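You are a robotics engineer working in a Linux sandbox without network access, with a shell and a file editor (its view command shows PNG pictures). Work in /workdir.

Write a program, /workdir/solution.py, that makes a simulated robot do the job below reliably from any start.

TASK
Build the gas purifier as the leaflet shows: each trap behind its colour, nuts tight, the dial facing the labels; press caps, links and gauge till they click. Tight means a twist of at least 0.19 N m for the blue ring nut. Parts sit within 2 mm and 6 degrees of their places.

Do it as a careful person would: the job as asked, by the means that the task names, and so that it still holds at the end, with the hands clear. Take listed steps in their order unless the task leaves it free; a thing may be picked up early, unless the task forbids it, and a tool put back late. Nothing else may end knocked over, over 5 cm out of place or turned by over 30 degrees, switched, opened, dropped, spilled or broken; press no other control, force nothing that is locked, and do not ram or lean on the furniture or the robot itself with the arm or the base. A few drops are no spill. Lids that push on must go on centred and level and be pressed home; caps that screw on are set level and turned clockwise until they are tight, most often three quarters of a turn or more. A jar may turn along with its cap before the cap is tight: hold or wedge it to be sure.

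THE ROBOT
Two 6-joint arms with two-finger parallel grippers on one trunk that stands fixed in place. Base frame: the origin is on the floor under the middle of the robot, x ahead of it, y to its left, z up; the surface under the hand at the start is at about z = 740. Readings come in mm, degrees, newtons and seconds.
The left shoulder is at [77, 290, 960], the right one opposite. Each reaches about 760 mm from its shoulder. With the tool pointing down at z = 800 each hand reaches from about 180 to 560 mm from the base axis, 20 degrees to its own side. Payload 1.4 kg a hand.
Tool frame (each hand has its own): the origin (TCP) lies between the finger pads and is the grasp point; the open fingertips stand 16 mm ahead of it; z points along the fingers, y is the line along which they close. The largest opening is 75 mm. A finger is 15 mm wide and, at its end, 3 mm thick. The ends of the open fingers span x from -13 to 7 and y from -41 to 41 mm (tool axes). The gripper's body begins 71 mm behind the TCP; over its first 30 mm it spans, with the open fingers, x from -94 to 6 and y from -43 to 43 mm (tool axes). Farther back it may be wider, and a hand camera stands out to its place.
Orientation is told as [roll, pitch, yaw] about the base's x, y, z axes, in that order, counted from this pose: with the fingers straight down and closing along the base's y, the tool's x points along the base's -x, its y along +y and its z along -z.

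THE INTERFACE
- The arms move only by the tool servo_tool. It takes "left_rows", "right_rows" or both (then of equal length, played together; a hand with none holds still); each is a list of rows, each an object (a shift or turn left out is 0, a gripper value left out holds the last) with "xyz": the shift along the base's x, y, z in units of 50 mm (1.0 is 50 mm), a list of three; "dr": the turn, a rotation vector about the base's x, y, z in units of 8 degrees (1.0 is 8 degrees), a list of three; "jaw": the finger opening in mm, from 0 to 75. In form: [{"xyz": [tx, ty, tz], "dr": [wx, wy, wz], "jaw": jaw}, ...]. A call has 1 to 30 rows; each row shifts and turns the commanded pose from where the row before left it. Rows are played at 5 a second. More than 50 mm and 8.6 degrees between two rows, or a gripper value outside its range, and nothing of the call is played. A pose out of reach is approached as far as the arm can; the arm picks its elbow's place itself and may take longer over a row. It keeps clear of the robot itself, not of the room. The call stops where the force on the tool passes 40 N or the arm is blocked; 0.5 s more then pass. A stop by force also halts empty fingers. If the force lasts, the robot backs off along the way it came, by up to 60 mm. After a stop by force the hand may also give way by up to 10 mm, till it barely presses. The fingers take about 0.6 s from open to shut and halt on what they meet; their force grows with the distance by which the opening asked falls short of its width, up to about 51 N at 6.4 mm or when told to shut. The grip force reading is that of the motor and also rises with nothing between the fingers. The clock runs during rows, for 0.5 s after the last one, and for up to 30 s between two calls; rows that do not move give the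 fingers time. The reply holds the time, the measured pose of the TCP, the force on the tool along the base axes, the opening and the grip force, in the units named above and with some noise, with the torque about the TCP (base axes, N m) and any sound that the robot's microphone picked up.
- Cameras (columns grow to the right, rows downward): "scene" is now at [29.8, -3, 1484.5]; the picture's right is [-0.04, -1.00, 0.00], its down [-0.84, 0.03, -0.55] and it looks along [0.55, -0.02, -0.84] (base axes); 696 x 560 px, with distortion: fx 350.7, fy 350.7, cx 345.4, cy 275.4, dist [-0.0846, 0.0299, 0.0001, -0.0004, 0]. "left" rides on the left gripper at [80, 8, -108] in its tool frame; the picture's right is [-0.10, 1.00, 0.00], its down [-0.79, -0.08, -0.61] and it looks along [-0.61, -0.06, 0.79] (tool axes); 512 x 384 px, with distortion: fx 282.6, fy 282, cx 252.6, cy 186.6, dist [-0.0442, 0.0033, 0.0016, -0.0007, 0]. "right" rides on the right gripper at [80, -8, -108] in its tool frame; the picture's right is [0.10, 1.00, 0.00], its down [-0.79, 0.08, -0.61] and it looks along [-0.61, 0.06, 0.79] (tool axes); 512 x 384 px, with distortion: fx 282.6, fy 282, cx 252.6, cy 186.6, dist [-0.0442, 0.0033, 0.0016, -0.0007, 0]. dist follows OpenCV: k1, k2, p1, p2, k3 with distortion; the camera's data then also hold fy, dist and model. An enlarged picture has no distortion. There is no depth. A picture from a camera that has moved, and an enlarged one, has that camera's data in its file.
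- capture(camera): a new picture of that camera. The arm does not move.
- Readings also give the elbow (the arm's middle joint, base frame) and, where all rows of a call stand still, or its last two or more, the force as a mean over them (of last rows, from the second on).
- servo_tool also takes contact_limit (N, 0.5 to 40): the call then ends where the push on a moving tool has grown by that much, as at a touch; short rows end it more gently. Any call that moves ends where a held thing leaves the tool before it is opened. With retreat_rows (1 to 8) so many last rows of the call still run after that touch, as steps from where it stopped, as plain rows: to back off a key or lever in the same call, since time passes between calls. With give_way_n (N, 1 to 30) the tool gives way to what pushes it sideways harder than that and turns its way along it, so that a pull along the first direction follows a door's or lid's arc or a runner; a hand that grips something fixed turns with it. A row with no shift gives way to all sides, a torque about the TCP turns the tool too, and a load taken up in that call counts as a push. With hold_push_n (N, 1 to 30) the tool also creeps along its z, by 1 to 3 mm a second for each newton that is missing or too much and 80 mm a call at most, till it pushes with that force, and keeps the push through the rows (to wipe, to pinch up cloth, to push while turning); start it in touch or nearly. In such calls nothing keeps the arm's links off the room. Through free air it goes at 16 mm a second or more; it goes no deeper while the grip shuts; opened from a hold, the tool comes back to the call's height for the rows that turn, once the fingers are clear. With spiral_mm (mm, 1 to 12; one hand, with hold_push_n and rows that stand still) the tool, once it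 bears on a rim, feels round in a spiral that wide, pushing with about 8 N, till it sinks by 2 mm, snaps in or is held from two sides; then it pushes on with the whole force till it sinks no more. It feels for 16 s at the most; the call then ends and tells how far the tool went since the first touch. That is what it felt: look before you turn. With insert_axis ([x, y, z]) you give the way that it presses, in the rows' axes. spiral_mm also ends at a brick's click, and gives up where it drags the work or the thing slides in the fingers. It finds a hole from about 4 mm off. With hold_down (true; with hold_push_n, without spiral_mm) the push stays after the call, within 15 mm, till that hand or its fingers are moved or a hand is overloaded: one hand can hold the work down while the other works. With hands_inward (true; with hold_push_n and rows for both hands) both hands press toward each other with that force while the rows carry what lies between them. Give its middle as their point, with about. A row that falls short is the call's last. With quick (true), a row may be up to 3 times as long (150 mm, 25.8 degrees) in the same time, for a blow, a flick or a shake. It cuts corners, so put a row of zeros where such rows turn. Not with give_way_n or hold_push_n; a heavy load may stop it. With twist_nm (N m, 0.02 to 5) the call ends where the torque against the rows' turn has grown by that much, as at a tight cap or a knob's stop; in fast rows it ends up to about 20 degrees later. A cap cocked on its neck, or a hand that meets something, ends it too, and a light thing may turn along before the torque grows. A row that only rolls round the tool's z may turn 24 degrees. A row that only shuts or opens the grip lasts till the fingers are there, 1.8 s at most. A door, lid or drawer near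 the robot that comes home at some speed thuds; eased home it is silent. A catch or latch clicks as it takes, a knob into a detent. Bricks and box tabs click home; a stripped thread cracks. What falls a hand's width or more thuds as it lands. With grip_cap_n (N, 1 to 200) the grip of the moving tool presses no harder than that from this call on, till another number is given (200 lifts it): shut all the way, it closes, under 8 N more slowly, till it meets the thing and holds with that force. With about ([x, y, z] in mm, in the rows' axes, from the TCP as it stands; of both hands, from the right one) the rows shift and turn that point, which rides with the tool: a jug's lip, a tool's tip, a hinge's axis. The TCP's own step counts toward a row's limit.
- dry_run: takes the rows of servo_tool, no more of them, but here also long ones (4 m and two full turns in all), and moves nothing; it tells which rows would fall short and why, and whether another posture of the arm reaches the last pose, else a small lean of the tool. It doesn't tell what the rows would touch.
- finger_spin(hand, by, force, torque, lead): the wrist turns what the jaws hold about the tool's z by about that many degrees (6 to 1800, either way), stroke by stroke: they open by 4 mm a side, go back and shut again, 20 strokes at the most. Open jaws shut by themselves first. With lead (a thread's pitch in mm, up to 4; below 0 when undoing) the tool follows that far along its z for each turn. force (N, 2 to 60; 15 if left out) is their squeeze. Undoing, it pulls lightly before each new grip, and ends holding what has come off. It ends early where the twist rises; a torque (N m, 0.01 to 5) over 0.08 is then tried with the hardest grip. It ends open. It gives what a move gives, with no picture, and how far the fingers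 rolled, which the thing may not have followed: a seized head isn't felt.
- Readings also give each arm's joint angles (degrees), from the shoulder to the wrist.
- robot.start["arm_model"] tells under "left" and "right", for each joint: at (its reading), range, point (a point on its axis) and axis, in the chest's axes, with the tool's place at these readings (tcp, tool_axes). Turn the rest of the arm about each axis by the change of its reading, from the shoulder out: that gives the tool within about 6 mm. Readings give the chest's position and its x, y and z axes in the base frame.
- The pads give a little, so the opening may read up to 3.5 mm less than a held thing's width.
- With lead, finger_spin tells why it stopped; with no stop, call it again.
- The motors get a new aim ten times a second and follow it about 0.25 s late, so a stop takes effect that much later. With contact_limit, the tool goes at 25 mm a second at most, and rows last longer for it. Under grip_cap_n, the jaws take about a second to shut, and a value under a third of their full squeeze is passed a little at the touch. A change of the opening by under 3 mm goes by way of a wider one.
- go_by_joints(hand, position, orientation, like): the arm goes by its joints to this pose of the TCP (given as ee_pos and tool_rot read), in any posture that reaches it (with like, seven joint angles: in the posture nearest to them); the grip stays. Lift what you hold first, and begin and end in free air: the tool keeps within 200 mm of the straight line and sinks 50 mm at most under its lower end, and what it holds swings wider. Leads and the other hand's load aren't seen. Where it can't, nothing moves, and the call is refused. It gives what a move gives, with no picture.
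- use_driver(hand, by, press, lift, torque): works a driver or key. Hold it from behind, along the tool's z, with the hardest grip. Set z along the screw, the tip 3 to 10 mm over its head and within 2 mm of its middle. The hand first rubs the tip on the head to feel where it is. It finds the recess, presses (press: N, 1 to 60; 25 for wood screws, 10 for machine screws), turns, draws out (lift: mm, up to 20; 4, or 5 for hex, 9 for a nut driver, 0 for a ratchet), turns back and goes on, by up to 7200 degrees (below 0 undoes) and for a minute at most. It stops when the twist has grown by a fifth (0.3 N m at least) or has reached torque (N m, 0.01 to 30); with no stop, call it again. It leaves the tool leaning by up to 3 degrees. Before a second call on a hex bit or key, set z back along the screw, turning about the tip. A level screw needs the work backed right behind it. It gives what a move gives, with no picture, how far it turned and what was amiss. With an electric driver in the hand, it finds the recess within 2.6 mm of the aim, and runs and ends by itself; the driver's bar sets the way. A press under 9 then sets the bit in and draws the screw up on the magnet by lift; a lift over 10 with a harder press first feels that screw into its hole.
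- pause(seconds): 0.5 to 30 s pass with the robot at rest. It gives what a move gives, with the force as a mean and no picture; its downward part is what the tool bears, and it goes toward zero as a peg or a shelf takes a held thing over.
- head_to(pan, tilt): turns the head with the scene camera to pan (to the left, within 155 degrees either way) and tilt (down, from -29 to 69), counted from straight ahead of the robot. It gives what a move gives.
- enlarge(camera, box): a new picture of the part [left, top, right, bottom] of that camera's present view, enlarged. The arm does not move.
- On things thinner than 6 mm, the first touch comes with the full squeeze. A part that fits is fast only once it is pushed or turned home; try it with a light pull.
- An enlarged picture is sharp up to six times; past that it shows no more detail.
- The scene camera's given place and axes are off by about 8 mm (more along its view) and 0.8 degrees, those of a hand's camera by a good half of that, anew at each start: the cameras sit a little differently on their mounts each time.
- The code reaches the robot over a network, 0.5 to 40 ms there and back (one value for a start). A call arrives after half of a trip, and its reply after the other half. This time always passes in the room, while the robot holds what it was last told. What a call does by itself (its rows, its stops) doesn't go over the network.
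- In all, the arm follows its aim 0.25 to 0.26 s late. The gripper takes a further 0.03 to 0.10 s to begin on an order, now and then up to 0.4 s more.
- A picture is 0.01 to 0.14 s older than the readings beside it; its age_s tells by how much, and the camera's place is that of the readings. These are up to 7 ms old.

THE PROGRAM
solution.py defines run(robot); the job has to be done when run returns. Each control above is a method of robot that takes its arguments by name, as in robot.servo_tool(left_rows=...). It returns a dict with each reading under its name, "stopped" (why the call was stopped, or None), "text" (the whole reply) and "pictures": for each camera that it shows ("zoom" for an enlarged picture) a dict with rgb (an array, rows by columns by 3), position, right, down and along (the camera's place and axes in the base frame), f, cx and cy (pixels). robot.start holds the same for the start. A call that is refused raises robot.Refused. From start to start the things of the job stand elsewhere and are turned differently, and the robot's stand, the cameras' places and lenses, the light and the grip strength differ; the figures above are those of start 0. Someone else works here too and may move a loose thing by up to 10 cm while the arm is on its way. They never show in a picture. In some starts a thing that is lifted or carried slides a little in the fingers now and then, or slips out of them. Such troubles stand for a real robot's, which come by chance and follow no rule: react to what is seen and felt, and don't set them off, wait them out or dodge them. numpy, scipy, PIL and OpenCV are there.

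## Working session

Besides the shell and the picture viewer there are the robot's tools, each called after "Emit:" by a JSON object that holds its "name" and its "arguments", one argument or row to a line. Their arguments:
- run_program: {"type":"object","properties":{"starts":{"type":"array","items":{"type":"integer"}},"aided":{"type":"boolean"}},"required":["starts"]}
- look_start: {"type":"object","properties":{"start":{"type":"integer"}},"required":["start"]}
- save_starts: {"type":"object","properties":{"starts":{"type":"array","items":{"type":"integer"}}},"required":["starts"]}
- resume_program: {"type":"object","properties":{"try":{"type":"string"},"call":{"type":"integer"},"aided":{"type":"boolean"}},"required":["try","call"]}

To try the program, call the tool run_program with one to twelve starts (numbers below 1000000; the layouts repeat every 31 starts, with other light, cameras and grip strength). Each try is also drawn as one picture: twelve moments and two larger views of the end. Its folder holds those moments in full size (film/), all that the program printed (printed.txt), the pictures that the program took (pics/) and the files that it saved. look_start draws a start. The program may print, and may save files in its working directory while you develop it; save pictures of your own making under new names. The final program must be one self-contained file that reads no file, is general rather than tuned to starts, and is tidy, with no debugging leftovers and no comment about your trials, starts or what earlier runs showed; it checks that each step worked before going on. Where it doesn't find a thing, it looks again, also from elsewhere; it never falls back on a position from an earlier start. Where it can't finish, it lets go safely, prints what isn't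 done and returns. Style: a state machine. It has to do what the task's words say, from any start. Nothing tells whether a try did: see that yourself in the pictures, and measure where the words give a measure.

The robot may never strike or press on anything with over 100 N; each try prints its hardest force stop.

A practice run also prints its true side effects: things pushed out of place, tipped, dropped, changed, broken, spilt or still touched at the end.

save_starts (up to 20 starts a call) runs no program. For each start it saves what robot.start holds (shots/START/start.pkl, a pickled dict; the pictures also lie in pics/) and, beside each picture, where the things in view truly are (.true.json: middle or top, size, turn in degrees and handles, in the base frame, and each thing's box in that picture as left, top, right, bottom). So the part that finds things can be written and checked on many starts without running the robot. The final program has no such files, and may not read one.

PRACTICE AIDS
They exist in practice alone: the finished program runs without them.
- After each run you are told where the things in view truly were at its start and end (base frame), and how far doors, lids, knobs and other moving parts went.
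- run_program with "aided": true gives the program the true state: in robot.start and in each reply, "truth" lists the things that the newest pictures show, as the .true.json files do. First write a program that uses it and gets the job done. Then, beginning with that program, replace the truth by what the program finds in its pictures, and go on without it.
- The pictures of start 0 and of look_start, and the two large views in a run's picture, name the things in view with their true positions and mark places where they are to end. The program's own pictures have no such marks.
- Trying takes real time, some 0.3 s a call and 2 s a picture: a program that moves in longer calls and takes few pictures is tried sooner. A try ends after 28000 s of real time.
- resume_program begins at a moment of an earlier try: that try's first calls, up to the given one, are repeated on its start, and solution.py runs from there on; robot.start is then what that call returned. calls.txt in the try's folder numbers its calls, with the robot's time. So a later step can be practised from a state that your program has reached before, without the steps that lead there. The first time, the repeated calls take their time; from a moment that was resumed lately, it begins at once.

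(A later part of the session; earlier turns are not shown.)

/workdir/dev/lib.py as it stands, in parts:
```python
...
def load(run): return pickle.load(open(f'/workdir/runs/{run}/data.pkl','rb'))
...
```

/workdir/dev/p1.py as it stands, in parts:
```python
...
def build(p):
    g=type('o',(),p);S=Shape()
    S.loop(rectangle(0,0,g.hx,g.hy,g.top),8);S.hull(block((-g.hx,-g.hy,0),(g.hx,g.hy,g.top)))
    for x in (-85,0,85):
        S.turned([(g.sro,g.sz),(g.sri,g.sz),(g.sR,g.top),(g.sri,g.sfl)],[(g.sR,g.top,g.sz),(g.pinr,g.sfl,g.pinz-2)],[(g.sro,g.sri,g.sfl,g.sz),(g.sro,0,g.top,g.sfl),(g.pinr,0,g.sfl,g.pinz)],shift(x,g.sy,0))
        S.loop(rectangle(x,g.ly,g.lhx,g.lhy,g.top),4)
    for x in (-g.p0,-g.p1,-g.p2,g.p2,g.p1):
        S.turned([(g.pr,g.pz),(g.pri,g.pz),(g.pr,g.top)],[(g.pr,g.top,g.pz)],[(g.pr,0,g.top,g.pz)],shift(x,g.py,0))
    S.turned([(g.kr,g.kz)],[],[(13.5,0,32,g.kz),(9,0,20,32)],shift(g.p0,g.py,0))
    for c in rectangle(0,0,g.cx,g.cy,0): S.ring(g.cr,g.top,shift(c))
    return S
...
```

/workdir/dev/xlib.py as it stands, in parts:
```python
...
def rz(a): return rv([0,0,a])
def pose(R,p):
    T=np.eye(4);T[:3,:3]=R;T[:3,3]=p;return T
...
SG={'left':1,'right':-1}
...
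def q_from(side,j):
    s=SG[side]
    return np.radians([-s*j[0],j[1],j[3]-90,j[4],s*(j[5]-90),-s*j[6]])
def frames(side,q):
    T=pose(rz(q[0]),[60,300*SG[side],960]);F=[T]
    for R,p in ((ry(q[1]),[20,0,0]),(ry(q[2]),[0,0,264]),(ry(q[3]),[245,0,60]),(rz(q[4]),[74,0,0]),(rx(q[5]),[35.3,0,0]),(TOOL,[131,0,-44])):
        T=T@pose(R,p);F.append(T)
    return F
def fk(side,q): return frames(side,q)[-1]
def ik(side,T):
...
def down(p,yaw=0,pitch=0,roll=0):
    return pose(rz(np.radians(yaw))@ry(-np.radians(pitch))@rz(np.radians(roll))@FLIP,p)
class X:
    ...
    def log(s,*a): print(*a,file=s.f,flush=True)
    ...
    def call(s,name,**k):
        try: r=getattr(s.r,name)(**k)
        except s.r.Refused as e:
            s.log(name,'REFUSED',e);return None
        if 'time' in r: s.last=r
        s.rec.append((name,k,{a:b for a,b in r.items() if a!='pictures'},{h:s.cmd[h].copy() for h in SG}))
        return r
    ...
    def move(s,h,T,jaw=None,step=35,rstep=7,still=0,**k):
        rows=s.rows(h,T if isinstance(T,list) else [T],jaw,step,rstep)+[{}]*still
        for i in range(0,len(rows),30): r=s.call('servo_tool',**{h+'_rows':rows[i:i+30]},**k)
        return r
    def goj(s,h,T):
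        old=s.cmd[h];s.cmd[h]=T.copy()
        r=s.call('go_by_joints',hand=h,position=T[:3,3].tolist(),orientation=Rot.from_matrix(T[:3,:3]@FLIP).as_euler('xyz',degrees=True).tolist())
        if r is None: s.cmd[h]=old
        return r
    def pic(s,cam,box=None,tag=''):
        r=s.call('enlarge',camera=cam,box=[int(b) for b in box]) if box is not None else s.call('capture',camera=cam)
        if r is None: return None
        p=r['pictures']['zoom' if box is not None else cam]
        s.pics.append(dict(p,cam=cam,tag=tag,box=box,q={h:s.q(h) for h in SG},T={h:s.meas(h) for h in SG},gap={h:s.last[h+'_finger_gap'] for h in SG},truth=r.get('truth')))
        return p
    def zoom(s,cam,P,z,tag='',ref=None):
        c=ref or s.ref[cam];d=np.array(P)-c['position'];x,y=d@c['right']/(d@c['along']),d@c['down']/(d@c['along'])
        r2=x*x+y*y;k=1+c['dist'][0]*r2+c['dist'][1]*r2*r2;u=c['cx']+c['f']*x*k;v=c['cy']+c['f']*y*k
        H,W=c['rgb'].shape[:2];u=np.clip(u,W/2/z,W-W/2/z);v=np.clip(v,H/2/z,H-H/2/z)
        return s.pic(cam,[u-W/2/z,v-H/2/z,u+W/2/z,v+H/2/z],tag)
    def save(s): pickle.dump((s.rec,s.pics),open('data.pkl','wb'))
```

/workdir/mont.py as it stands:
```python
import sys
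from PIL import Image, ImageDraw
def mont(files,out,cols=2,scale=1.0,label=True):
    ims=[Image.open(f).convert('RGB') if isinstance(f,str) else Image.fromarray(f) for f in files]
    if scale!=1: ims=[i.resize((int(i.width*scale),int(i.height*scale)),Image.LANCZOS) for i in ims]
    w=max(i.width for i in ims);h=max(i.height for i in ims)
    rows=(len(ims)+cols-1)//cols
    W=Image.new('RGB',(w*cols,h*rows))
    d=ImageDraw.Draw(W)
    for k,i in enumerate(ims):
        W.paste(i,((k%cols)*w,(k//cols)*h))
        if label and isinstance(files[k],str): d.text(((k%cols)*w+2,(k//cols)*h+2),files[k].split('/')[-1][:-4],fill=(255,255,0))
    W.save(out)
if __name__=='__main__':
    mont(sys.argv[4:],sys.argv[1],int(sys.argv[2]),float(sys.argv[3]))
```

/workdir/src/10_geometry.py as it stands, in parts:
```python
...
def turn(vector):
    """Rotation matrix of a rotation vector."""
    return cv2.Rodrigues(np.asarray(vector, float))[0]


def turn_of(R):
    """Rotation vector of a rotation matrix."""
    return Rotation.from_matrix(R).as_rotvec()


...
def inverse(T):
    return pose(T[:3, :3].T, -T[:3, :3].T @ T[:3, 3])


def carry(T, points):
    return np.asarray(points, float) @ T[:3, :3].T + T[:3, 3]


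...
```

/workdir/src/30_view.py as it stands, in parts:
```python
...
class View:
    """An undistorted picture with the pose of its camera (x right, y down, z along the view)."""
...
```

View /workdir/pics/a.png

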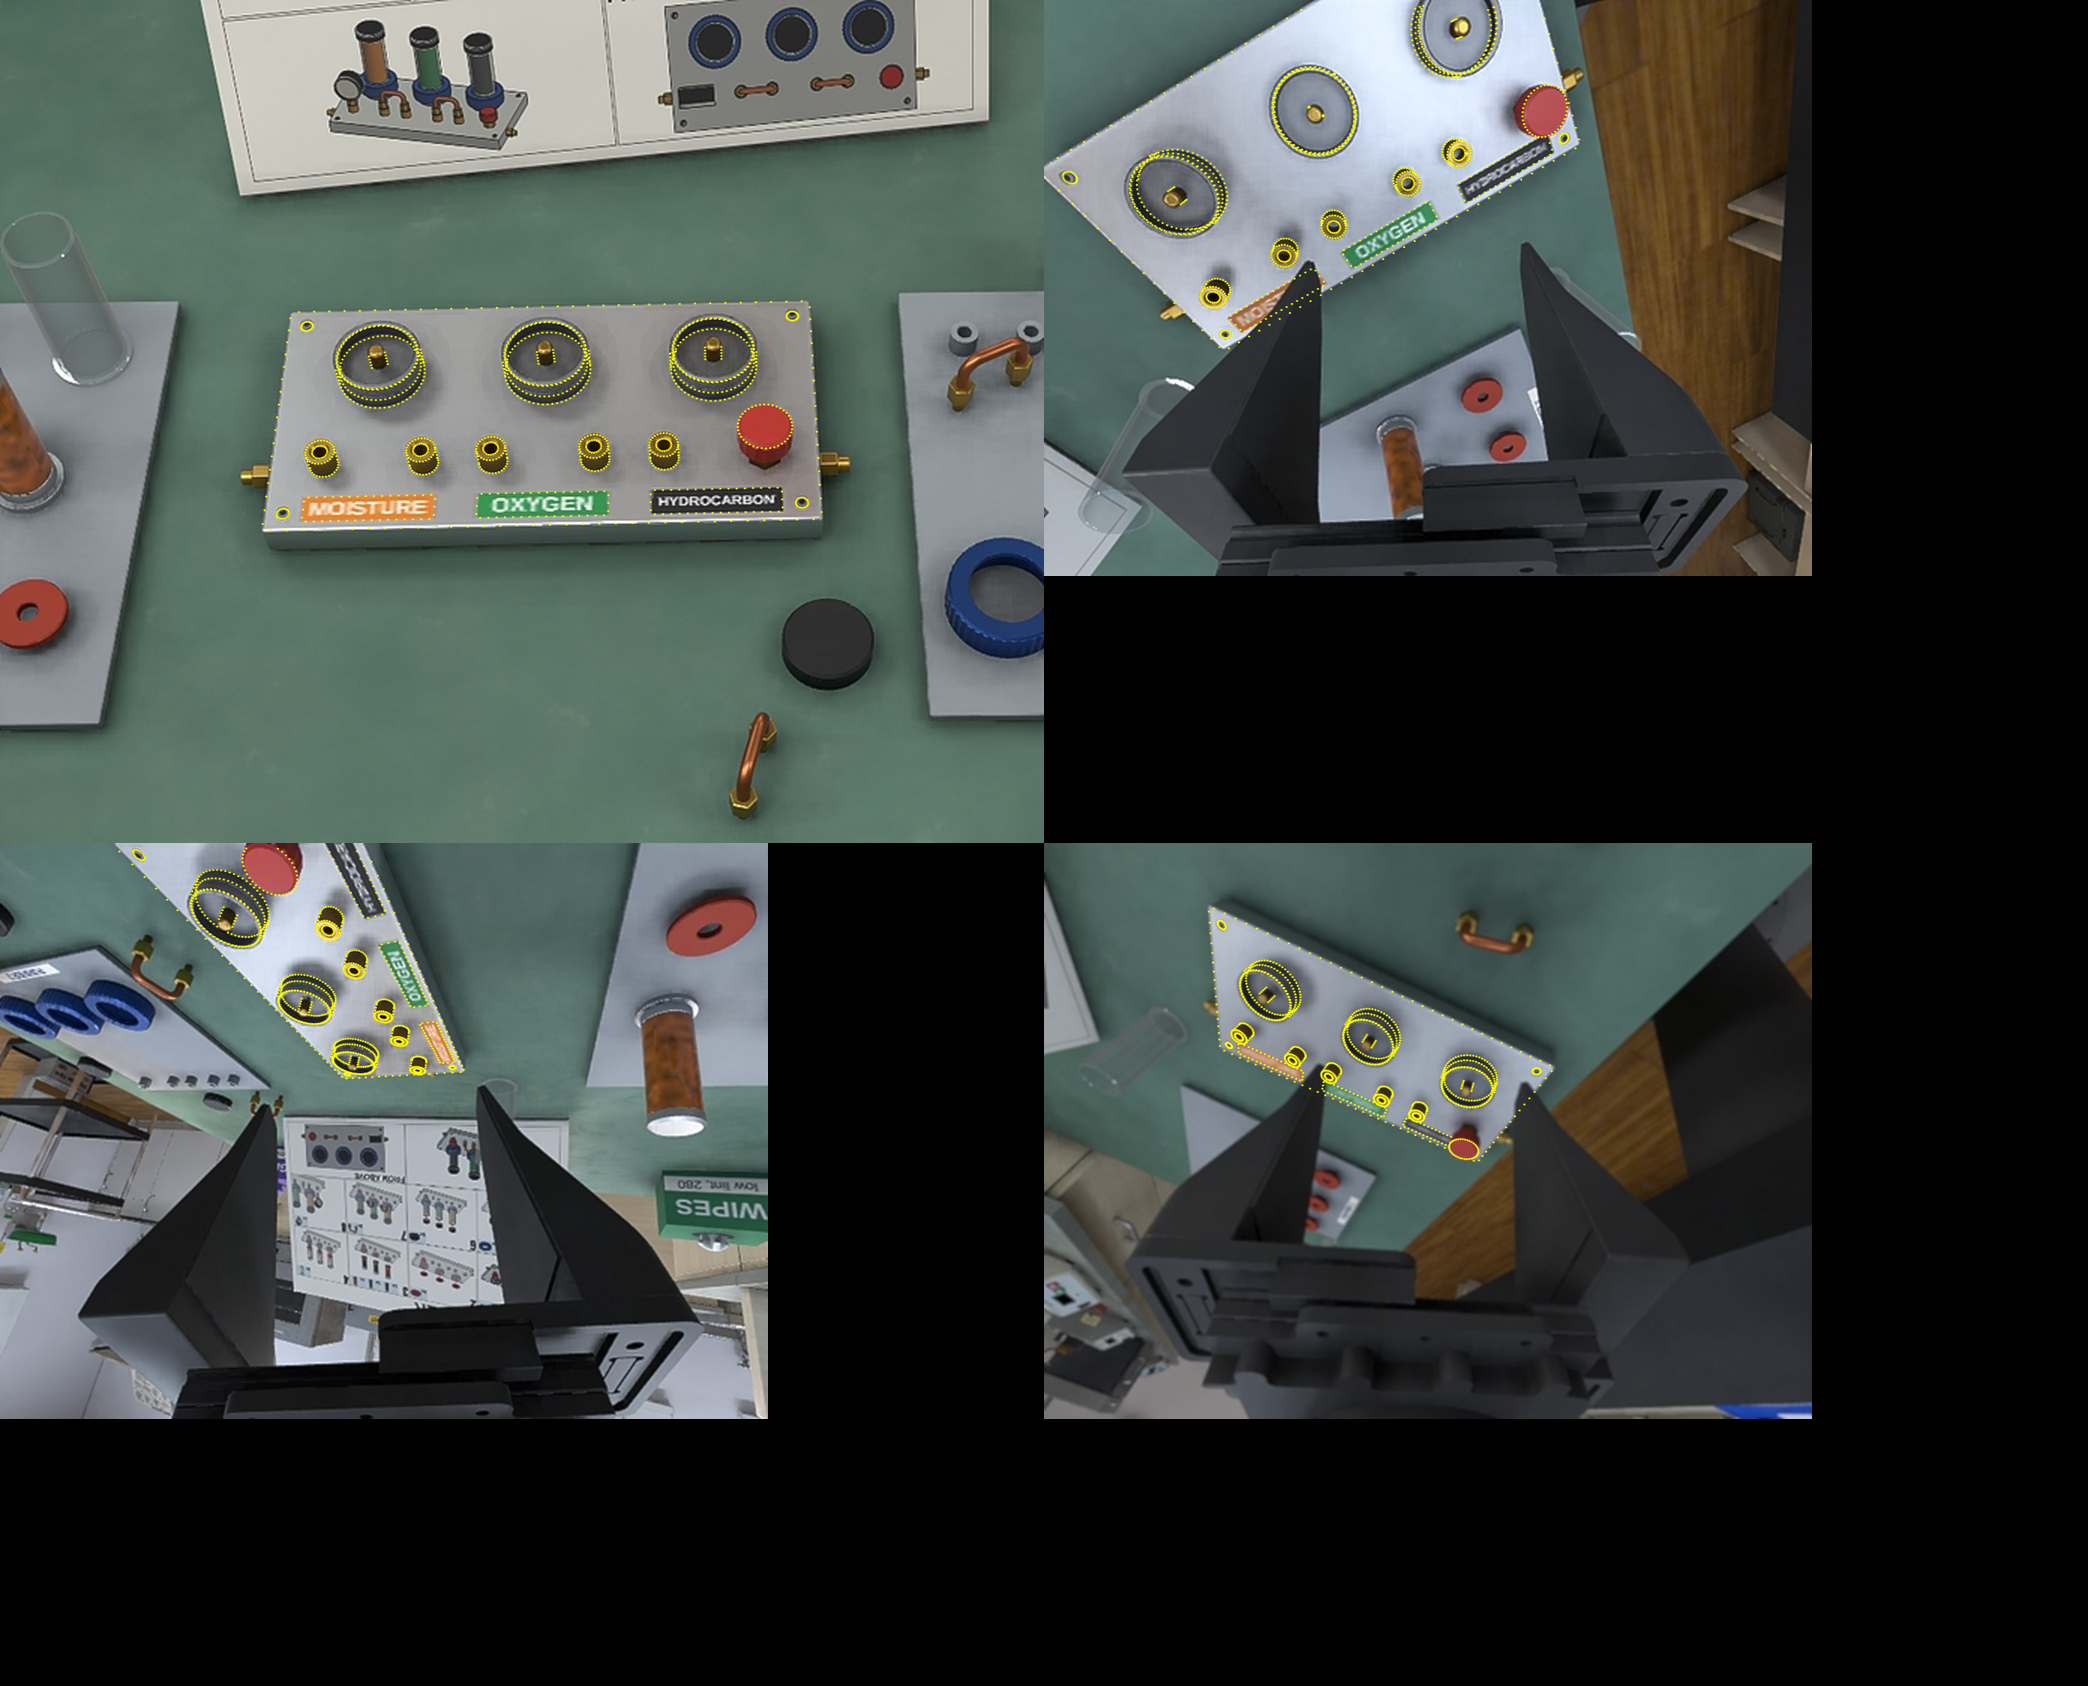

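```bash
cd /workdir/dev; sed -i 's/(-85,0,85)/(-84,0,84)/; s/^par=.*/par=dict(hx=134.4,hy=67.5,top=20,sy=26,sro=21.8,sri=18.8,sz=34,sfl=24,pinr=4,pinz=39,py=-30,pr=7,pri=3.8,pz=31,p0=108,p1=59,p2=25,kr=13,kz=44.5,ly=-56,lhx=32,lhy=7,cx=125,cy=58,cr=3.1,sR=21.8)/; s/^mont.*//; s/k!=.pinz./k not in ("pinz","sro","sri")/' p1.py; python3 p1.py | tail -1
cat > p2.py <<'EOF'
from lib import *
import xlib
from scipy.optimize import least_squares
obs=pickle.load(open('plate_obs.pkl','rb'))
def grav(h,q):
    F=xlib.frames(h,q)
    ms=[(1,1.47,[0,0,130]),(2,.98,[122,0,55]),(3,.47,[55,0,30]),(4,.4,[0,0,0]),(5,.7,[50,0,0])]
    t=np.zeros(6);ax=[2,1,1,1,2,0]
    for j in range(6):
        for k,m,c in ms:
            if k>=j: t[j]+=np.cross(carry(F[k],c)-F[j][:3,3],[0,0,-9.81*m])@F[j][:3,ax[j]]/1000
    return t
for run in ('006_start1','006_start9'):
    rec,pics=load(run);t=pics[1]['truth'][0];T0=pose(turn(EZ*t['yaw']*DEG),t['centre'][:2]+[741])
    for h in ('left','right'):
        D=[]
        for (r,i),T in obs:
            if r==run and pics[i]['cam']==h:
                v=View(pics[i]);D.append((pics[i]['q'][h],v.given,inverse(T)@v.given))
        M=np.mean([inverse(xlib.fk(h,q))@g for q,g,c in D],0);M[:3,:3]=Rotation.from_matrix(M[:3,:3]).as_matrix()
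        D=[(xlib.ik(h,g@inverse(M)),g,c) for q,g,c in D]
        G=[grav(h,q) for q,g,c in D]
        Sg=[np.zeros(6)]+[np.sign(D[i][0]-D[i-1][0]) for i in range(1,len(D))]
        def res(x,mode,raw=False):
            out=[]
            for (q,g,c),tq,sg in zip(D,G,Sg):
                dq=x[:6]*DEG+(mode>0)*x[18:24]*tq*DEG+(mode>1)*x[24:30]*np.tanh(tq/.05)*DEG+(mode>2)*x[30:36]*sg*DEG
                A=xlib.fk(h,q+dq);Mt=M@pose(turn(x[6:9]*DEG),x[9:12])
                B=T0@pose(turn(x[12:15]*DEG),x[15:18])@c@inverse(Mt)
                out.append(np.r_[B[:3,3]-A[:3,3],turn_of(A[:3,:3].T@B[:3,:3])/DEG*4])
            if raw: return np.array(out)/[1,1,1,4,4,4]
            return np.r_[np.ravel(out),x[:6]/5,x[6:9]/1,x[9:12]/8,x[12:15]/[.02,.02,.5],x[15:18]/.7,x[18:]/3]
        print(run,h,'raw mean',res(np.zeros(36),0,True).mean(0),'sd',res(np.zeros(36),0,True).std(0))
        for mode in (0,1,2,3):
            x=least_squares(res,np.zeros(36),args=(mode,),loss='soft_l1').x
            print('  mode',mode,'rms',res(x,mode,True).std(0),'off',x[:6],'mount',x[6:12])
            if mode: print('        compl',x[18:24],'play',x[24:30],'hist',x[30:])
EOF
python3 p2.py
```

```text
score 0.614 hx=134.52(0.04) hy=67.89(0.03) sy=26.19(0.03) sz=34.50(0.03) sfl=27.35(0.05) pinr=4.06(0.04) py=-30.01(0.03) pr=6.99(0.01) pri=3.76(0.02) pz=30.98(0.03) p0=108.21(0.03) p1=59.11(0.02) p2=25.05(0.02) kr=13.02(0.03) kz=44.29(0.05) ly=-56.05(0.03) lhx=31.81(0.04) lhy=6.98(0.02) cx=125.34(0.04) cy=58.23(0.04) cr=3.00(0.02) sR=21.25(0.23)
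006_start1 left raw mean [ 3.31  2.89 -0.83 -0.19  0.74 -0.33] sd [2.99 5.29 2.45 1.09 0.68 0.52]
  mode 0 rms [0.73 1.4  1.11 0.2  0.25 0.15] off [ 0.72 -0.19  0.37  1.19 -1.15  0.16] mount [-0.26  0.21  0.2  -2.04  4.05  5.87]
  mode 1 rms [0.7  1.38 1.08 0.17 0.26 0.16] off [ 0.8   0.25 -0.12  1.04 -1.29  0.19] mount [-0.21  0.29  0.27 -2.04  4.16  5.76]
        compl [ 0.   -0.02  0.02  0.31 -0.94  0.  ] play [0. 0. 0. 0. 0. 0.] hist [0. 0. 0. 0. 0. 0.]
  mode 2 rms [0.7  1.35 1.07 0.17 0.26 0.16] off [ 0.8   0.23 -0.12  0.77 -1.31  0.18] mount [-0.22  0.29  0.28 -2.01  4.16  5.71]
        compl [ 0.   -0.02  0.02  0.31 -0.44 -0.  ] play [-0.    0.08 -0.04  0.27 -0.14  0.  ] hist [0. 0. 0. 0. 0. 0.]
  mode 3 rms [0.66 1.24 0.95 0.17 0.25 0.16] off [ 0.82  0.07  0.01  0.75 -1.3   0.14] mount [-0.25  0.28  0.29 -2.07  4.56  5.27]
        compl [ 0.    0.01 -0.01  0.25 -0.64 -0.  ] play [ 0.    0.02  0.    0.27 -0.08  0.  ] hist [-0.09 -0.14 -0.08 -0.05 -0.04 -0.  ]
006_start1 right raw mean [ 0.59 -6.63 -7.12  2.28  0.76 -3.19] sd [2.72 2.6  2.75 2.03 2.1  1.  ]
  mode 0 rms [0.97 0.97 1.07 0.15 0.17 0.12] off [ 0.73  0.76 -1.26  3.4  -3.01 -2.1 ] mount [-0.58 -0.07 -0.25  2.32 -6.96 -0.19]
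  mode 1 rms [0.93 1.   0.99 0.16 0.18 0.11] off [ 0.65  1.25  1.    3.04 -2.98 -2.16] mount [-0.6  -0.08 -0.26  2.39 -7.28  0.14]
        compl [ 0.   -0.03 -0.46  0.72 -0.03  0.  ] play [0. 0. 0. 0. 0. 0.] hist [0. 0. 0. 0. 0. 0.]
  mode 2 rms [0.93 1.   0.99 0.16 0.18 0.11] off [ 0.65  0.92  0.77  2.26 -2.97 -2.17] mount [-0.59 -0.09 -0.26  2.39 -7.29  0.13]
        compl [-0.   -0.03 -0.47  0.73 -0.27  0.  ] play [0.   0.33 0.27 0.77 0.05 0.  ] hist [0. 0. 0. 0. 0. 0.]
  mode 3 rms [0.75 0.81 0.89 0.13 0.15 0.1 ] off [ 0.66  0.84  0.52  2.34 -3.02 -2.05] mount [-0.63 -0.08 -0.26  2.36 -6.69 -0.88]
        compl [-0.    0.01 -0.45  0.65 -0.48 -0.  ] play [0.   0.3  0.19 0.79 0.12 0.  ] hist [-0.12  0.01  0.16  0.1  -0.08 -0.05]
006_start9 left raw mean [-1.17  7.37 -8.82 -0.87  1.08  0.39] sd [4.25 5.17 3.15 1.8  1.56 0.9 ]
  mode 0 rms [0.91 0.8  0.86 0.24 0.18 0.16] off [0.02 0.01 0.46 2.41 0.6  0.55] mount [-0.24  0.01 -0.01  1.05 -7.61 -0.25]
  mode 1 rms [0.7  0.79 0.92 0.21 0.21 0.15] off [ 0.06  0.3  -1.04  2.43  0.58  0.53] mount [-0.23  0.04  0.    1.14 -8.1   0.44]
        compl [ 0.   -0.01  0.21  0.2  -0.36  0.  ] play [0. 0. 0. 0. 0. 0.] hist [0. 0. 0. 0. 0. 0.]
  mode 2 rms [0.58 0.79 0.95 0.18 0.2  0.16] off [ 0.06  0.28 -0.89  2.3   0.57  0.52] mount [-0.22  0.06  0.03  1.23 -8.01  0.34]
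        compl [-0.   -0.02  0.24 -0.03 -0.32  0.  ] play [-0.    0.1  -0.32  0.24 -0.03  0.  ] hist [0. 0. 0. 0. 0. 0.]
  mode 3 rms [0.59 0.66 0.96 0.17 0.16 0.14] off [ 0.14  0.39 -1.15  2.32  0.53  0.56] mount [-0.27  0.06  0.02  1.28 -7.82  0.05]
        compl [ 0.   -0.02  0.28 -0.12 -0.43  0.  ] play [ 0.    0.14 -0.41  0.27 -0.04  0.  ] hist [-0.14 -0.01  0.05  0.06 -0.12 -0.04]
006_start9 right raw mean [-8.3   1.71 11.56 -0.19 -1.37 -1.7 ] sd [4.57 3.5  1.87 1.53 1.   0.69]
  mode 0 rms [0.94 0.97 1.76 0.23 0.26 0.21] off [ 0.53 -0.33  0.47 -2.42 -0.39 -1.49] mount [ -0.09   0.17   0.05  -0.75   4.04 -10.55]
  mode 1 rms [0.98 0.96 1.41 0.23 0.28 0.21] off [ 0.65 -1.73  1.7  -2.48 -0.38 -1.54] mount [ -0.12   0.16   0.07  -0.79   3.36 -10.02]
        compl [ 0.    0.11 -0.19  0.57  0.51  0.  ] play [0. 0. 0. 0. 0. 0.] hist [0. 0. 0. 0. 0. 0.]
  mode 2 rms [0.98 0.95 1.42 0.22 0.28 0.21] off [ 0.64 -1.28  1.27 -1.85 -0.37 -1.56] mount [-0.15  0.16  0.08 -0.78  3.38 -9.97]
        compl [-0.    0.11 -0.19  0.59 -0.08  0.  ] play [ 0.   -0.45  0.45 -0.64  0.13  0.  ] hist [0. 0. 0. 0. 0. 0.]
  mode 3 rms [0.91 0.8  1.43 0.24 0.26 0.17] off [ 0.6  -1.04  1.03 -1.85 -0.36 -1.49] mount [ -0.16   0.15   0.04  -0.76   4.2  -10.56]
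        compl [ 0.    0.09 -0.13  0.27 -0.19  0.  ] play [-0.   -0.37  0.37 -0.62  0.14  0.  ] hist [-0.09 -0.06 -0.14 -0.16 -0.09 -0.08]
```

```bash
cd /workdir
cat > dev/e2.py <<'EOF'
def look(x,h,P,az,el,dist,zoom,tag):
    # camera looks at P from azimuth az (direction of view), elevation el; P sits above the finger tips in the picture
    d=np.array([np.cos(np.radians(el))*np.cos(np.radians(az)),np.cos(np.radians(el))*np.sin(np.radians(az)),-np.sin(np.radians(el))])
    R=down([0,0,0],az,90-el-20)[:3,:3]
    T=pose(R,np.array(P)-d*dist-R@[80,0,-108]);q=ik(h,T)
    if q is None or abs(q[3])>1.5 or q[2]<-1.2 or q[2]>1.4 or abs(q[5])>2 or abs(q[4])>1.45: x.log('skip',tag,az,el);return
    U=T.copy();U[2,3]=max(U[2,3],930);C=x.cmd[h].copy();C[2,3]=max(C[2,3],930)
    x.move(h,[C,U,T],still=3);ref=x.pic(h,[0,0,512,384],'wide '+tag);ref=dict(ref,dist=[0,0])
    x.zoom(h,P,zoom,'near '+tag,ref)
def run(robot):
    x=X(robot);rng=np.random.default_rng(0)
    tr=robot.start['truth'];P=np.array(tr[0]['centre'])
    x.goj('left',down([200,560,940],50));x.goj('right',down([200,-560,940],-50))
    x.call('head_to',pan=0,tilt=58);x.ref={'scene':x.pic('scene')}
    if P[0]==413:
        Tp=pose(rz(np.radians(tr[0]['yaw'])),[P[0],P[1],740])
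        for name,p,h,z in (('socket',(Tp@[84,26,30,1])[:3],'right',3),('port',(Tp@[42,-30,28,1])[:3],'right',3),('nut',[407,-179,757],'right',2.5),('cap',[299,-208,747],'right',3),('link',[362,-92,760],'right',2.5),('gauge',[345,-290,775],'right',2.2),('seal',[403,355,757],'left',3),('trap',[483,279,793],'left',1.8),('sleeve',[318,221,785],'left',1.8)):
            a0=np.degrees(np.arctan2(p[1]-300*SG[h],p[0]-60))
            for az,el in ((0,88),(-35,62),(35,62),(-60,45),(60,45),(0,35),(0,115)):
                look(x,h,p,a0+az,el,215 if name in('trap','sleeve','seal','cap') else 200,z,name)
            x.move(h,pose(x.cmd[h][:3,:3],x.cmd[h][:3,3]+[0,0,100]))
            if name=='gauge': x.goj('right',down([200,-560,940],-50))
        x.save();return
    for h in SG:
        x.goj(h,down([380,100*SG[h],900],-30*SG[h]));q0=ik(h,x.cmd[h]);q=q0.copy()
        x.rec.append(('mark','steps',h,None))
        for s in [1]*9+[-1]*14+[1]*12:
            q=q+np.radians(.2)*s;x.move(h,fk(h,q))
        x.rec.append(('mark','ramps',h,None))
        for k in range(24):
            n=[1,3,8][k%3];q1=q0+np.radians(rng.uniform(-3,3,6))
            x.move(h,[fk(h,q+(q1-q)*(i+1)/n) for i in range(n)]);q=q1
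        x.rec.append(('mark','wait',h,None))
        for k in range(3): x.call('pause',seconds=3)
        x.rec.append(('mark','dither',h,None))
        for k in range(12):
            q=q0+np.radians(rng.uniform(-3,3,6));n=[6,12][k%2]
            x.move(h,[fk(h,q)]+[fk(h,q+np.radians(1.5)*(-1)**i*(1-i/n)*np.array([1,1,-1,1,1,1])) for i in range(n+1)])
        x.rec.append(('mark','end',h,None))
        x.goj(h,down([200,560*SG[h],940],50*SG[h]))
    x.save()
EOF
cat dev/xlib.py dev/e2.py > solution.py
```

```text
(no output)
```

Emit:
{"name": "run_program", "arguments": {
  "starts": [1,9,4],
  "aided": true
}}

```text
start 1: the program ran to its end; ended at 218 s after 156 calls; force stops 0; side effects: none; picture: runs/007_start1/film.png
truly, at the start (base frame, mm): purifier plate middle [566.0, 91.0, 763.0], turned -89.0 degrees; seal disc middle [453.0, 481.0, 757.0], turned -90.0 degrees; orange moisture trap middle [533.0, 347.0, 793.0], turned -67.0 degrees; clear guard sleeve middle [354.0, 384.0, 785.0], turned -178.0 degrees; seal disc middle [453.0, 405.0, 757.0], turned -90.0 degrees; green oxygen trap middle [559.0, 560.0, 785.0], turned 175.0 degrees; clear guard sleeve middle [613.0, 405.0, 793.0], turned -90.0 degrees; seal disc middle [453.0, 329.0, 757.0], turned -90.0 degrees; black hydrocarbon trap middle [530.0, 423.0, 793.0], turned -60.0 degrees; clear guard sleeve middle [613.0, 329.0, 793.0], turned -90.0 degrees; blue ring nut middle [457.0, -129.0, 757.0], turned -90.0 degrees; sleeve cap middle [559.0, -283.0, 755.0], turned -67.0 degrees; blue ring nut middle [457.0, -205.0, 757.0], turned -90.0 degrees; sleeve cap middle [439.0, -45.0, 747.0], turned 168.0 degrees; blue ring nut middle [457.0, -281.0, 757.0], turned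 -90.0 degrees; sleeve cap middle [593.0, -392.0, 747.0], turned 51.0 degrees
truly, at the end (base frame, mm): purifier plate middle [566.0, 91.0, 763.0], turned -89.0 degrees; seal disc middle [453.0, 481.0, 757.0], turned -90.0 degrees; orange moisture trap middle [533.0, 347.0, 793.0], turned -67.0 degrees; clear guard sleeve middle [354.0, 384.0, 785.0], turned -178.0 degrees; seal disc middle [453.0, 405.0, 757.0], turned -90.0 degrees; green oxygen trap middle [559.0, 560.0, 785.0], turned 175.0 degrees; clear guard sleeve middle [613.0, 405.0, 793.0], turned -90.0 degrees; seal disc middle [453.0, 329.0, 757.0], turned -90.0 degrees; black hydrocarbon trap middle [530.0, 423.0, 793.0], turned -60.0 degrees; clear guard sleeve middle [613.0, 329.0, 793.0], turned -90.0 degrees; blue ring nut middle [457.0, -129.0, 757.0], turned -90.0 degrees; sleeve cap middle [559.0, -283.0, 755.0], turned -67.0 degrees; blue ring nut middle [457.0, -205.0, 757.0], turned -90.0 degrees; sleeve cap middle [439.0, -45.0, 747.0], turned 168.0 degrees; blue ring nut middle [457.0, -281.0, 757.0], turned -90.0 degrees; sleeve cap middle [593.0, -392.0, 747.0], turned 51.0 degrees

start 9: the program ran to its end; ended at 130 s after 158 calls; force stops 0; side effects: none; picture: runs/007_start9/film.png
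truly, at the start (base frame, mm): purifier plate middle [413.0, 55.0, 763.0], turned -176.0 degrees; seal disc middle [403.0, 431.0, 757.0], turned -90.0 degrees; orange moisture trap middle [483.0, 279.0, 793.0], turned -90.0 degrees; clear guard sleeve middle [352.0, 511.0, 785.0], turned -5.0 degrees; seal disc middle [403.0, 355.0, 757.0], turned -90.0 degrees; green oxygen trap middle [464.0, 456.0, 793.0], turned -141.0 degrees; clear guard sleeve middle [609.0, 157.0, 785.0], turned 85.0 degrees; seal disc middle [403.0, 279.0, 757.0], turned -90.0 degrees; black hydrocarbon trap middle [483.0, 355.0, 793.0], turned -90.0 degrees; clear guard sleeve middle [318.0, 221.0, 785.0], turned -161.0 degrees; blue ring nut middle [407.0, -179.0, 757.0], turned -90.0 degrees; sleeve cap middle [645.0, -274.0, 747.0], turned 135.0 degrees; blue ring nut middle [407.0, -255.0, 757.0], turned -90.0 degrees; sleeve cap middle [299.0, -208.0, 747.0], turned -115.0 degrees; blue ring nut middle [407.0, -331.0, 757.0], turned -90.0 degrees; sleeve cap middle [530.0, -404.0, 747.0], turned -38.0 degrees
truly, at the end (base frame, mm): purifier plate middle [413.0, 55.0, 763.0], turned -176.0 degrees; seal disc middle [403.0, 431.0, 757.0], turned -90.0 degrees; orange moisture trap middle [483.0, 279.0, 793.0], turned -90.0 degrees; clear guard sleeve middle [352.0, 511.0, 785.0], turned -5.0 degrees; seal disc middle [403.0, 355.0, 757.0], turned -90.0 degrees; green oxygen trap middle [464.0, 456.0, 793.0], turned -141.0 degrees; clear guard sleeve middle [609.0, 157.0, 785.0], turned 85.0 degrees; seal disc middle [403.0, 279.0, 757.0], turned -90.0 degrees; black hydrocarbon trap middle [483.0, 355.0, 793.0], turned -90.0 degrees; clear guard sleeve middle [318.0, 221.0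, 785.0], turned -161.0 degrees; blue ring nut middle [407.0, -179.0, 757.0], turned -90.0 degrees; sleeve cap middle [645.0, -274.0, 747.0], turned 135.0 degrees; blue ring nut middle [407.0, -255.0, 757.0], turned -90.0 degrees; sleeve cap middle [299.0, -208.0, 747.0], turned -115.0 degrees; blue ring nut middle [407.0, -331.0, 757.0], turned -90.0 degrees; sleeve cap middle [530.0, -404.0, 747.0], turned -38.0 degrees

start 4: the program ran to its end; ended at 218 s after 156 calls; force stops 0; side effects: none; picture: runs/007_start4/film.png
truly, at the start (base frame, mm): purifier plate middle [513.0, -7.0, 763.0], turned -85.0 degrees; seal disc middle [403.0, 381.0, 757.0], turned -90.0 degrees; orange moisture trap middle [483.0, 229.0, 793.0], turned -90.0 degrees; clear guard sleeve middle [336.0, 469.0, 785.0], turned -113.0 degrees; seal disc middle [403.0, 305.0, 757.0], turned -90.0 degrees; green oxygen trap middle [492.0, 372.0, 793.0], turned 105.0 degrees; clear guard sleeve middle [563.0, 305.0, 793.0], turned -90.0 degrees; seal disc middle [403.0, 229.0, 757.0], turned -90.0 degrees; black hydrocarbon trap middle [483.0, 305.0, 793.0], turned -90.0 degrees; clear guard sleeve middle [373.0, 140.0, 785.0], turned 18.0 degrees; blue ring nut middle [407.0, -229.0, 757.0], turned -90.0 degrees; sleeve cap middle [349.0, -139.0, 747.0], turned 153.0 degrees; blue ring nut middle [407.0, -305.0, 757.0], turned -90.0 degrees; sleeve cap middle [332.0, -332.0, 751.0], turned -98.0 degrees; blue ring nut middle [407.0, -381.0, 757.0], turned -90.0 degrees; sleeve cap middle [664.0, -300.0, 747.0], turned 140.0 degrees
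truly, at the end (base frame, mm): purifier plate middle [513.0, -7.0, 763.0], turned -85.0 degrees; seal disc middle [403.0, 381.0, 757.0], turned -90.0 degrees; orange moisture trap middle [483.0, 229.0, 793.0], turned -90.0 degrees; clear guard sleeve middle [336.0, 469.0, 785.0], turned -113.0 degrees; seal disc middle [403.0, 305.0, 757.0], turned -90.0 degrees; green oxygen trap middle [492.0, 372.0, 793.0], turned 105.0 degrees; clear guard sleeve middle [563.0, 305.0, 793.0], turned -90.0 degrees; seal disc middle [403.0, 229.0, 757.0], turned -90.0 degrees; black hydrocarbon trap middle [483.0, 305.0, 793.0], turned -90.0 degrees; clear guard sleeve middle [373.0, 140.0, 785.0], turned 18.0 degrees; blue ring nut middle [407.0, -229.0, 757.0], turned -90.0 degrees; sleeve cap middle [349.0, -139.0, 747.0], turned 153.0 degrees; blue ring nut middle [407.0, -305.0, 757.0], turned -90.0 degrees; sleeve cap middle [332.0, -332.0, 751.0], turned -98.0 degrees; blue ring nut middle [407.0, -381.0, 757.0], turned -90.0 degrees; sleeve cap middle [664.0, -300.0, 747.0], turned 140.0 degrees
```

```bash
cd /workdir/dev; cat ../runs/007*/log.txt | tr '\n' ';'; python3 -c "import matplotlib" ; cat > p3.py <<'EOF'
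from lib import *
import xlib
rec,_=load(sys.argv[1]);h=None;prev=None
for name,k,r,cmd in rec:
    if name=='mark':
        h=r if k!='end' and r==sys.argv[2] else None
        if h: print(k,h)
        continue
    if h and 'time' in r:
        qc=xlib.ik(h,cmd[h]);q=xlib.q_from(h,r[h+'_joint angles'])
        d=qc-prev if prev is not None else qc*0;prev=qc
        print(' '.join(f'{a:5.1f}' for a in d/DEG),' err',' '.join(f'{a:5.2f}' for a in (q-qc)/DEG),(r[h+'_ee_pos']-cmd[h][:3,3]).round(1))
EOF
python3 p3.py 007_start1 right
```

```text
skip socket 50.018927444920784 88;skip socket 50.018927444920784 115;skip port 51.02950544604931 88;skip port 51.02950544604931 115;skip nut 19.223825365713825 88;skip nut 19.223825365713825 115;skip cap 21.053573761057375 115;skip link 34.55680593650306 88;skip link 34.55680593650306 115;skip gauge 2.009553813021139 115;skip seal 9.109820676578185 88;skip seal 9.109820676578185 115;skip trap -2.8421378836556643 88;skip trap -2.8421378836556643 115;skip sleeve -17.024669372235355 115;steps right
  0.0   0.0  -0.0   0.0   0.0   0.0  err -0.20 -0.66  0.34 -0.48  0.30 -0.50 [ 1.5 -0.3  2.8]
  0.2   0.2   0.2   0.2   0.2   0.2  err -0.20 -0.76  0.14 -0.48  0.10 -0.50 [2.5 0.3 3.5]
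  0.2   0.2   0.2   0.2   0.2   0.2  err -0.30 -0.66 -0.06 -0.28 -0.00 -0.10 [ 3.1 -0.5  3.8]
  0.2   0.2   0.2   0.2   0.2   0.2  err -0.40 -0.76 -0.16 -0.38 -0.00 -0.30 [ 4.4 -0.6  5.1]
  0.2   0.2   0.2   0.2   0.2   0.2  err -0.20 -0.56 -0.26 -0.38 -0.20 -0.20 [4.1 0.1 3.7]
  0.2   0.2   0.2   0.2   0.2   0.2  err -0.30 -0.56 -0.36 -0.48 -0.20 -0.40 [ 5.3 -0.   4.3]
  0.2   0.2   0.2   0.2   0.2   0.2  err -0.30 -0.76  0.24 -0.48 -0.20 -0.50 [ 2.9 -1.6  3.2]
  0.2   0.2   0.2   0.2   0.2   0.2  err -0.30 -0.86  0.14 -0.38 -0.30 -0.50 [ 3.3 -1.3  4.3]
  0.2   0.2   0.2   0.2   0.2   0.2  err -0.30 -0.86 -0.06 -0.38 -0.20 -0.40 [ 4.3 -0.9  5. ]
 -0.2  -0.2  -0.2  -0.2  -0.2  -0.2  err -0.20 -0.46  0.14  0.02 -0.10 -0.20 [ 0.8 -1.2  2.4]
 -0.2  -0.2  -0.2  -0.2  -0.2  -0.2  err  0.00 -0.26  0.14  0.22  0.10  0.00 [-1.2 -0.8  1.7]
 -0.2  -0.2  -0.2  -0.2  -0.2  -0.2  err  0.10 -0.06  0.14  0.42  0.20  0.20 [-2.7 -0.3  0.5]
 -0.2  -0.2  -0.2  -0.2  -0.2  -0.2  err  0.10  0.04  0.24  0.32  0.40  0.30 [-3.2  0.6 -0.9]
 -0.2  -0.2  -0.2  -0.2  -0.2  -0.2  err  0.20  0.34 -0.06  0.52  0.40  0.40 [-3.2  0.7 -1.2]
 -0.2  -0.2  -0.2  -0.2  -0.2  -0.2  err  0.20  0.44  0.14  0.12  0.30  0.10 [-2.7  1.3 -3.2]
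 -0.2  -0.2  -0.2  -0.2  -0.2  -0.2  err  0.10  0.64  0.34  0.32  0.50  0.00 [-4.  -0.4 -4.6]
 -0.2  -0.2  -0.2  -0.2  -0.2  -0.2  err  0.10  0.74  0.44  0.42  0.30  0.20 [-5.2 -0.9 -5.5]
 -0.2  -0.2  -0.2  -0.2  -0.2  -0.2  err  0.20  0.94  0.24  0.62  0.20  0.30 [-5.2 -0.6 -6.1]
 -0.2  -0.2  -0.2  -0.2  -0.2  -0.2  err -0.10  0.94  0.44  0.42  0.40  0.20 [-4.7 -1.6 -6.6]
 -0.2  -0.2  -0.2  -0.2  -0.2  -0.2  err  0.00  0.94  0.34  0.32  0.40  0.00 [-4.1 -1.2 -6.7]
 -0.2  -0.2  -0.2  -0.2  -0.2  -0.2  err  0.00  0.74  0.54  0.12  0.50 -0.10 [-3.8 -0.7 -6. ]
 -0.2  -0.2  -0.2  -0.2  -0.2  -0.2  err -0.10  0.84  0.64  0.32  0.40 -0.10 [-5.  -2.  -7.7]
 -0.2  -0.2  -0.2  -0.2  -0.2  -0.2  err  0.00  0.84  0.24  0.32  0.50  0.10 [-3.2 -0.2 -5.9]
  0.2   0.2   0.2   0.2   0.2   0.2  err  0.00  0.54  0.04  0.02  0.10 -0.10 [-0.6 -0.3 -3.9]
  0.2   0.2   0.2   0.2   0.2   0.2  err -0.10  0.44 -0.16  0.02 -0.10 -0.20 [ 0.8 -1.  -1.8]
  0.2   0.2   0.2   0.2   0.2   0.2  err -0.20  0.14 -0.36 -0.08 -0.20 -0.40 [ 2.7 -1.4 -0.1]
  0.2   0.2   0.2   0.2   0.2   0.2  err -0.40  0.04 -0.26 -0.08 -0.10 -0.60 [ 3.3 -1.9  0.8]
  0.2   0.2   0.2   0.2   0.2   0.2  err -0.40 -0.16 -0.36 -0.28 -0.10 -0.70 [ 4.1 -1.9  2.1]
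  0.2   0.2   0.2   0.2   0.2   0.2  err -0.10 -0.36 -0.16 -0.28 -0.30 -0.40 [ 2.8 -0.1  2.5]
  0.2   0.2   0.2   0.2   0.2   0.2  err -0.10 -0.46 -0.26  0.42 -0.30 -0.30 [ 0.8 -1.1  4.1]
  0.2   0.2   0.2   0.2   0.2   0.2  err -0.10 -0.66 -0.36  0.12 -0.20 -0.30 [ 2.1 -0.5  5.3]
  0.2   0.2   0.2   0.2   0.2   0.2  err -0.20 -0.56 -0.46  0.32 -0.30  0.00 [ 2.4 -1.   5.1]
  0.2   0.2   0.2   0.2   0.2   0.2  err  0.00 -0.66 -0.26  0.12 -0.40  0.00 [ 2.1 -0.1  5.2]
  0.2   0.2   0.2   0.2   0.2   0.2  err  0.00 -0.66 -0.36 -0.08 -0.50 -0.10 [3.2 0.1 5.3]
  0.2   0.2   0.2   0.2   0.2   0.2  err -0.10 -0.76 -0.16 -0.18 -0.60 -0.20 [ 3.6 -0.6  5. ]
ramps right
  0.8  -1.6   1.1   0.2   1.1  -3.6  err -0.04  0.71 -0.54 -0.08 -0.29  0.54 [ 2.5  0.4 -2.4]
 -4.8  -2.4  -0.3  -0.8  -2.5   0.2  err  0.06  0.32  0.33  0.22  0.52 -0.08 [-3.2  0.4 -3. ]
  3.6   1.5  -0.9  -1.0   0.1   3.8  err -0.24 -0.67  0.47  0.56  0.26 -0.33 [-3.1 -3.2  2.9]
 -3.5   1.6  -3.1   2.1  -0.1   1.2  err  0.25 -0.53  0.66 -0.53  0.27 -0.53 [-1.3  1.6  0.3]
  0.5   2.3   3.6  -2.0   1.9  -2.3  err -0.09 -0.44 -0.77  0.63 -0.28  0.09 [ 2.7 -0.2  5.7]
  2.8  -0.3  -4.4   2.1  -2.6  -1.7  err -0.03 -0.14  0.35 -0.09  0.31  0.25 [-1.   0.2  0. ]
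  2.0  -0.8   2.5  -2.5   3.0  -1.4  err -0.06  0.65 -0.37  0.18 -0.17  0.28 [ 0.7 -0.2 -2.4]
 -1.7   0.0   1.9  -0.6  -0.5   0.8  err  0.15  0.61 -0.56  0.29  0.32 -0.25 [ 0.1  1.6 -1.1]
 -2.1  -2.2  -1.5  -1.3  -2.3  -1.4  err  0.23  0.74  0.39  0.64  0.26  0.20 [-5.9 -0.8 -5.9]
  2.3   2.6  -2.4   3.5   2.5   5.9  err -0.56 -1.27  0.21 -0.00 -0.33 -0.39 [ 3.1 -3.5  7.4]
  0.6  -2.6   5.0   1.6  -1.9  -1.4  err -0.46  0.70 -0.74  0.08  0.38  0.08 [ 3.4  0.3 -1.5]
  0.4   0.3  -0.7  -1.6  -1.3   0.1  err -0.18  0.38  0.16  0.51  0.54 -0.00 [-3.  -1.6 -2.2]
 -2.1  -2.3  -2.8  -3.8   1.1  -2.0  err  0.38  0.88  0.29  0.78 -0.06  0.33 [-5.7 -0.7 -6.5]
 -0.9   3.0  -1.6   5.2   1.2   2.4  err  0.26 -0.58  0.50 -0.18 -0.40 -0.44 [-1.  -0.1  1.6]
  2.8  -0.0  -0.5  -1.3  -0.7   0.0  err -0.48 -0.06 -0.10  0.55  0.19 -0.05 [ 0.1 -2.7  1.2]
 -2.2   1.4   5.7  -2.2  -2.4  -2.6  err  0.21 -1.14 -0.34  0.42  0.47  0.45 [-0.4  3.4  8.3]
  1.3  -2.2  -2.5  -1.3   3.3  -0.7  err -0.11  0.81  0.51  0.46 -0.36  0.22 [-3.4 -4.4 -6.7]
 -3.4   2.5  -0.1   2.1   1.0  -1.2  err  0.26 -0.64  0.35 -0.29 -0.19  0.09 [-0.2  1.2  2.3]
  3.0  -3.2  -2.3   1.1  -3.2   1.5  err -0.17  0.97  0.69 -0.13  0.22  0.02 [-2.5 -2.4 -9. ]
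  1.5  -0.8   2.0  -3.9  -1.2   3.3  err -0.36  0.54 -0.13  0.18  0.52 -0.60 [ 0.2 -1.6 -3.3]
 -0.9   2.1  -1.7   3.2  -0.9  -1.0  err  0.17 -0.50  0.20 -0.13  0.33  0.43 [-1.6  1.8  1.9]
 -0.4   0.5   2.3  -2.9   1.4  -0.8  err  0.20 -0.84 -0.23  0.38 -0.18  0.26 [-0.   1.2  6.5]
 -1.9   2.1   1.9   0.5   2.1   0.7  err  0.34 -0.91  0.10 -0.19 -0.54 -0.27 [1.5 1.1 5.2]
 -1.5  -4.1  -1.2   4.5  -1.5  -2.7  err  0.18  1.06  0.34 -0.39  0.15  0.17 [-1.7  0.9 -7.6]
wait right
  0.0   0.0   0.0   0.0   0.0   0.0  err  0.18  1.06  0.24 -0.39  0.15  0.17 [-1.6  0.9 -7.4]
  0.0   0.0   0.0   0.0   0.0   0.0  err  0.18  0.96  0.24 -0.39  0.15  0.17 [-1.4  0.8 -7.2]
  0.0   0.0   0.0   0.0   0.0   0.0  err  0.18  0.96  0.24 -0.39  0.15  0.17 [-1.1  1.  -7.1]
dither right
  4.1   1.6  -1.4  -3.9  -1.6  -1.3  err  0.07  0.33 -0.72  0.58  0.06 -0.00 [0.2 1.1 1.1]
 -1.5  -2.4   3.0  -0.9   2.3   2.3  err  0.12  0.59 -0.41  0.08  0.09 -0.06 [ 0.1  1.  -2. ]
 -2.1   3.3  -2.0   3.7  -2.2  -0.3  err  0.21 -0.05 -0.12  0.17  0.10 -0.01 [-1.   1.5  0.5]
  1.7  -1.9  -3.6  -3.2   5.2  -1.1  err -0.12  0.28 -0.00  0.26  0.03 -0.17 [-0.7 -1.3 -1.8]
  2.0   2.4   2.1   1.6  -0.7   3.1  err -0.11 -0.19 -0.61  0.32  0.06 -0.18 [2.1 0.3 3.5]
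 -0.1  -0.4   1.8   2.7  -0.0  -3.0  err  0.08  0.39 -0.01 -0.16  0.06  0.03 [-0.6  0.6 -2.8]
 -0.5  -4.0  -1.6  -3.1  -3.7   4.6  err  0.01  0.02  0.88 -0.56 -0.01  0.08 [-1.7 -0.9 -3.7]
 -3.9  -0.5  -0.6   3.6   0.4  -0.6  err  0.14  0.21 -0.20  0.18  0.01  0.12 [-0.5  1.1 -0.7]
  0.5   3.5   3.8  -1.6   4.3  -1.5  err -0.03  0.52 -0.61  0.32  0.02 -0.04 [ 1.   0.8 -0.6]
  4.9   1.5  -1.1   1.0  -2.1  -1.3  err  0.00  0.52 -0.43  0.29  0.01 -0.03 [ 0.2  0.3 -1.1]
 -2.7  -3.7  -0.0  -4.3  -0.3   1.1  err -0.07  0.78 -0.33  0.10  0.14  0.09 [ 0.   0.  -3.8]
  0.9   3.2  -4.0   2.7  -1.0   0.5  err -0.03  0.38 -0.52  0.37  0.02  0.12 [ 0.3  0.8 -0.1]Traceback (most recent call last):
  File "<string>", line 1, in <module>
    import matplotlib
ModuleNotFoundError: No module named 'matplotlib'
```

```bash
cd /workdir
python3 - <<'EOF'
import pickle
from mont import mont
rec,pics=pickle.load(open('runs/007_start9/data.pkl','rb'))
sel=[]
for n,ii in (('socket',(0,4)),('port',(0,4)),('link',(2,3,4)),('gauge',(0,3,4)),('cap',(5,)),('nut',(4,)),('sleeve',(0,5)),('trap',(4,)),('seal',(4,))):
    L=[p for p in pics if p['tag']=='near '+n]
    sel+=[L[i]['rgb'] for i in ii]
mont(sel,'pics/a.png',4,.9)
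EOF
```

```text
(no output)
```

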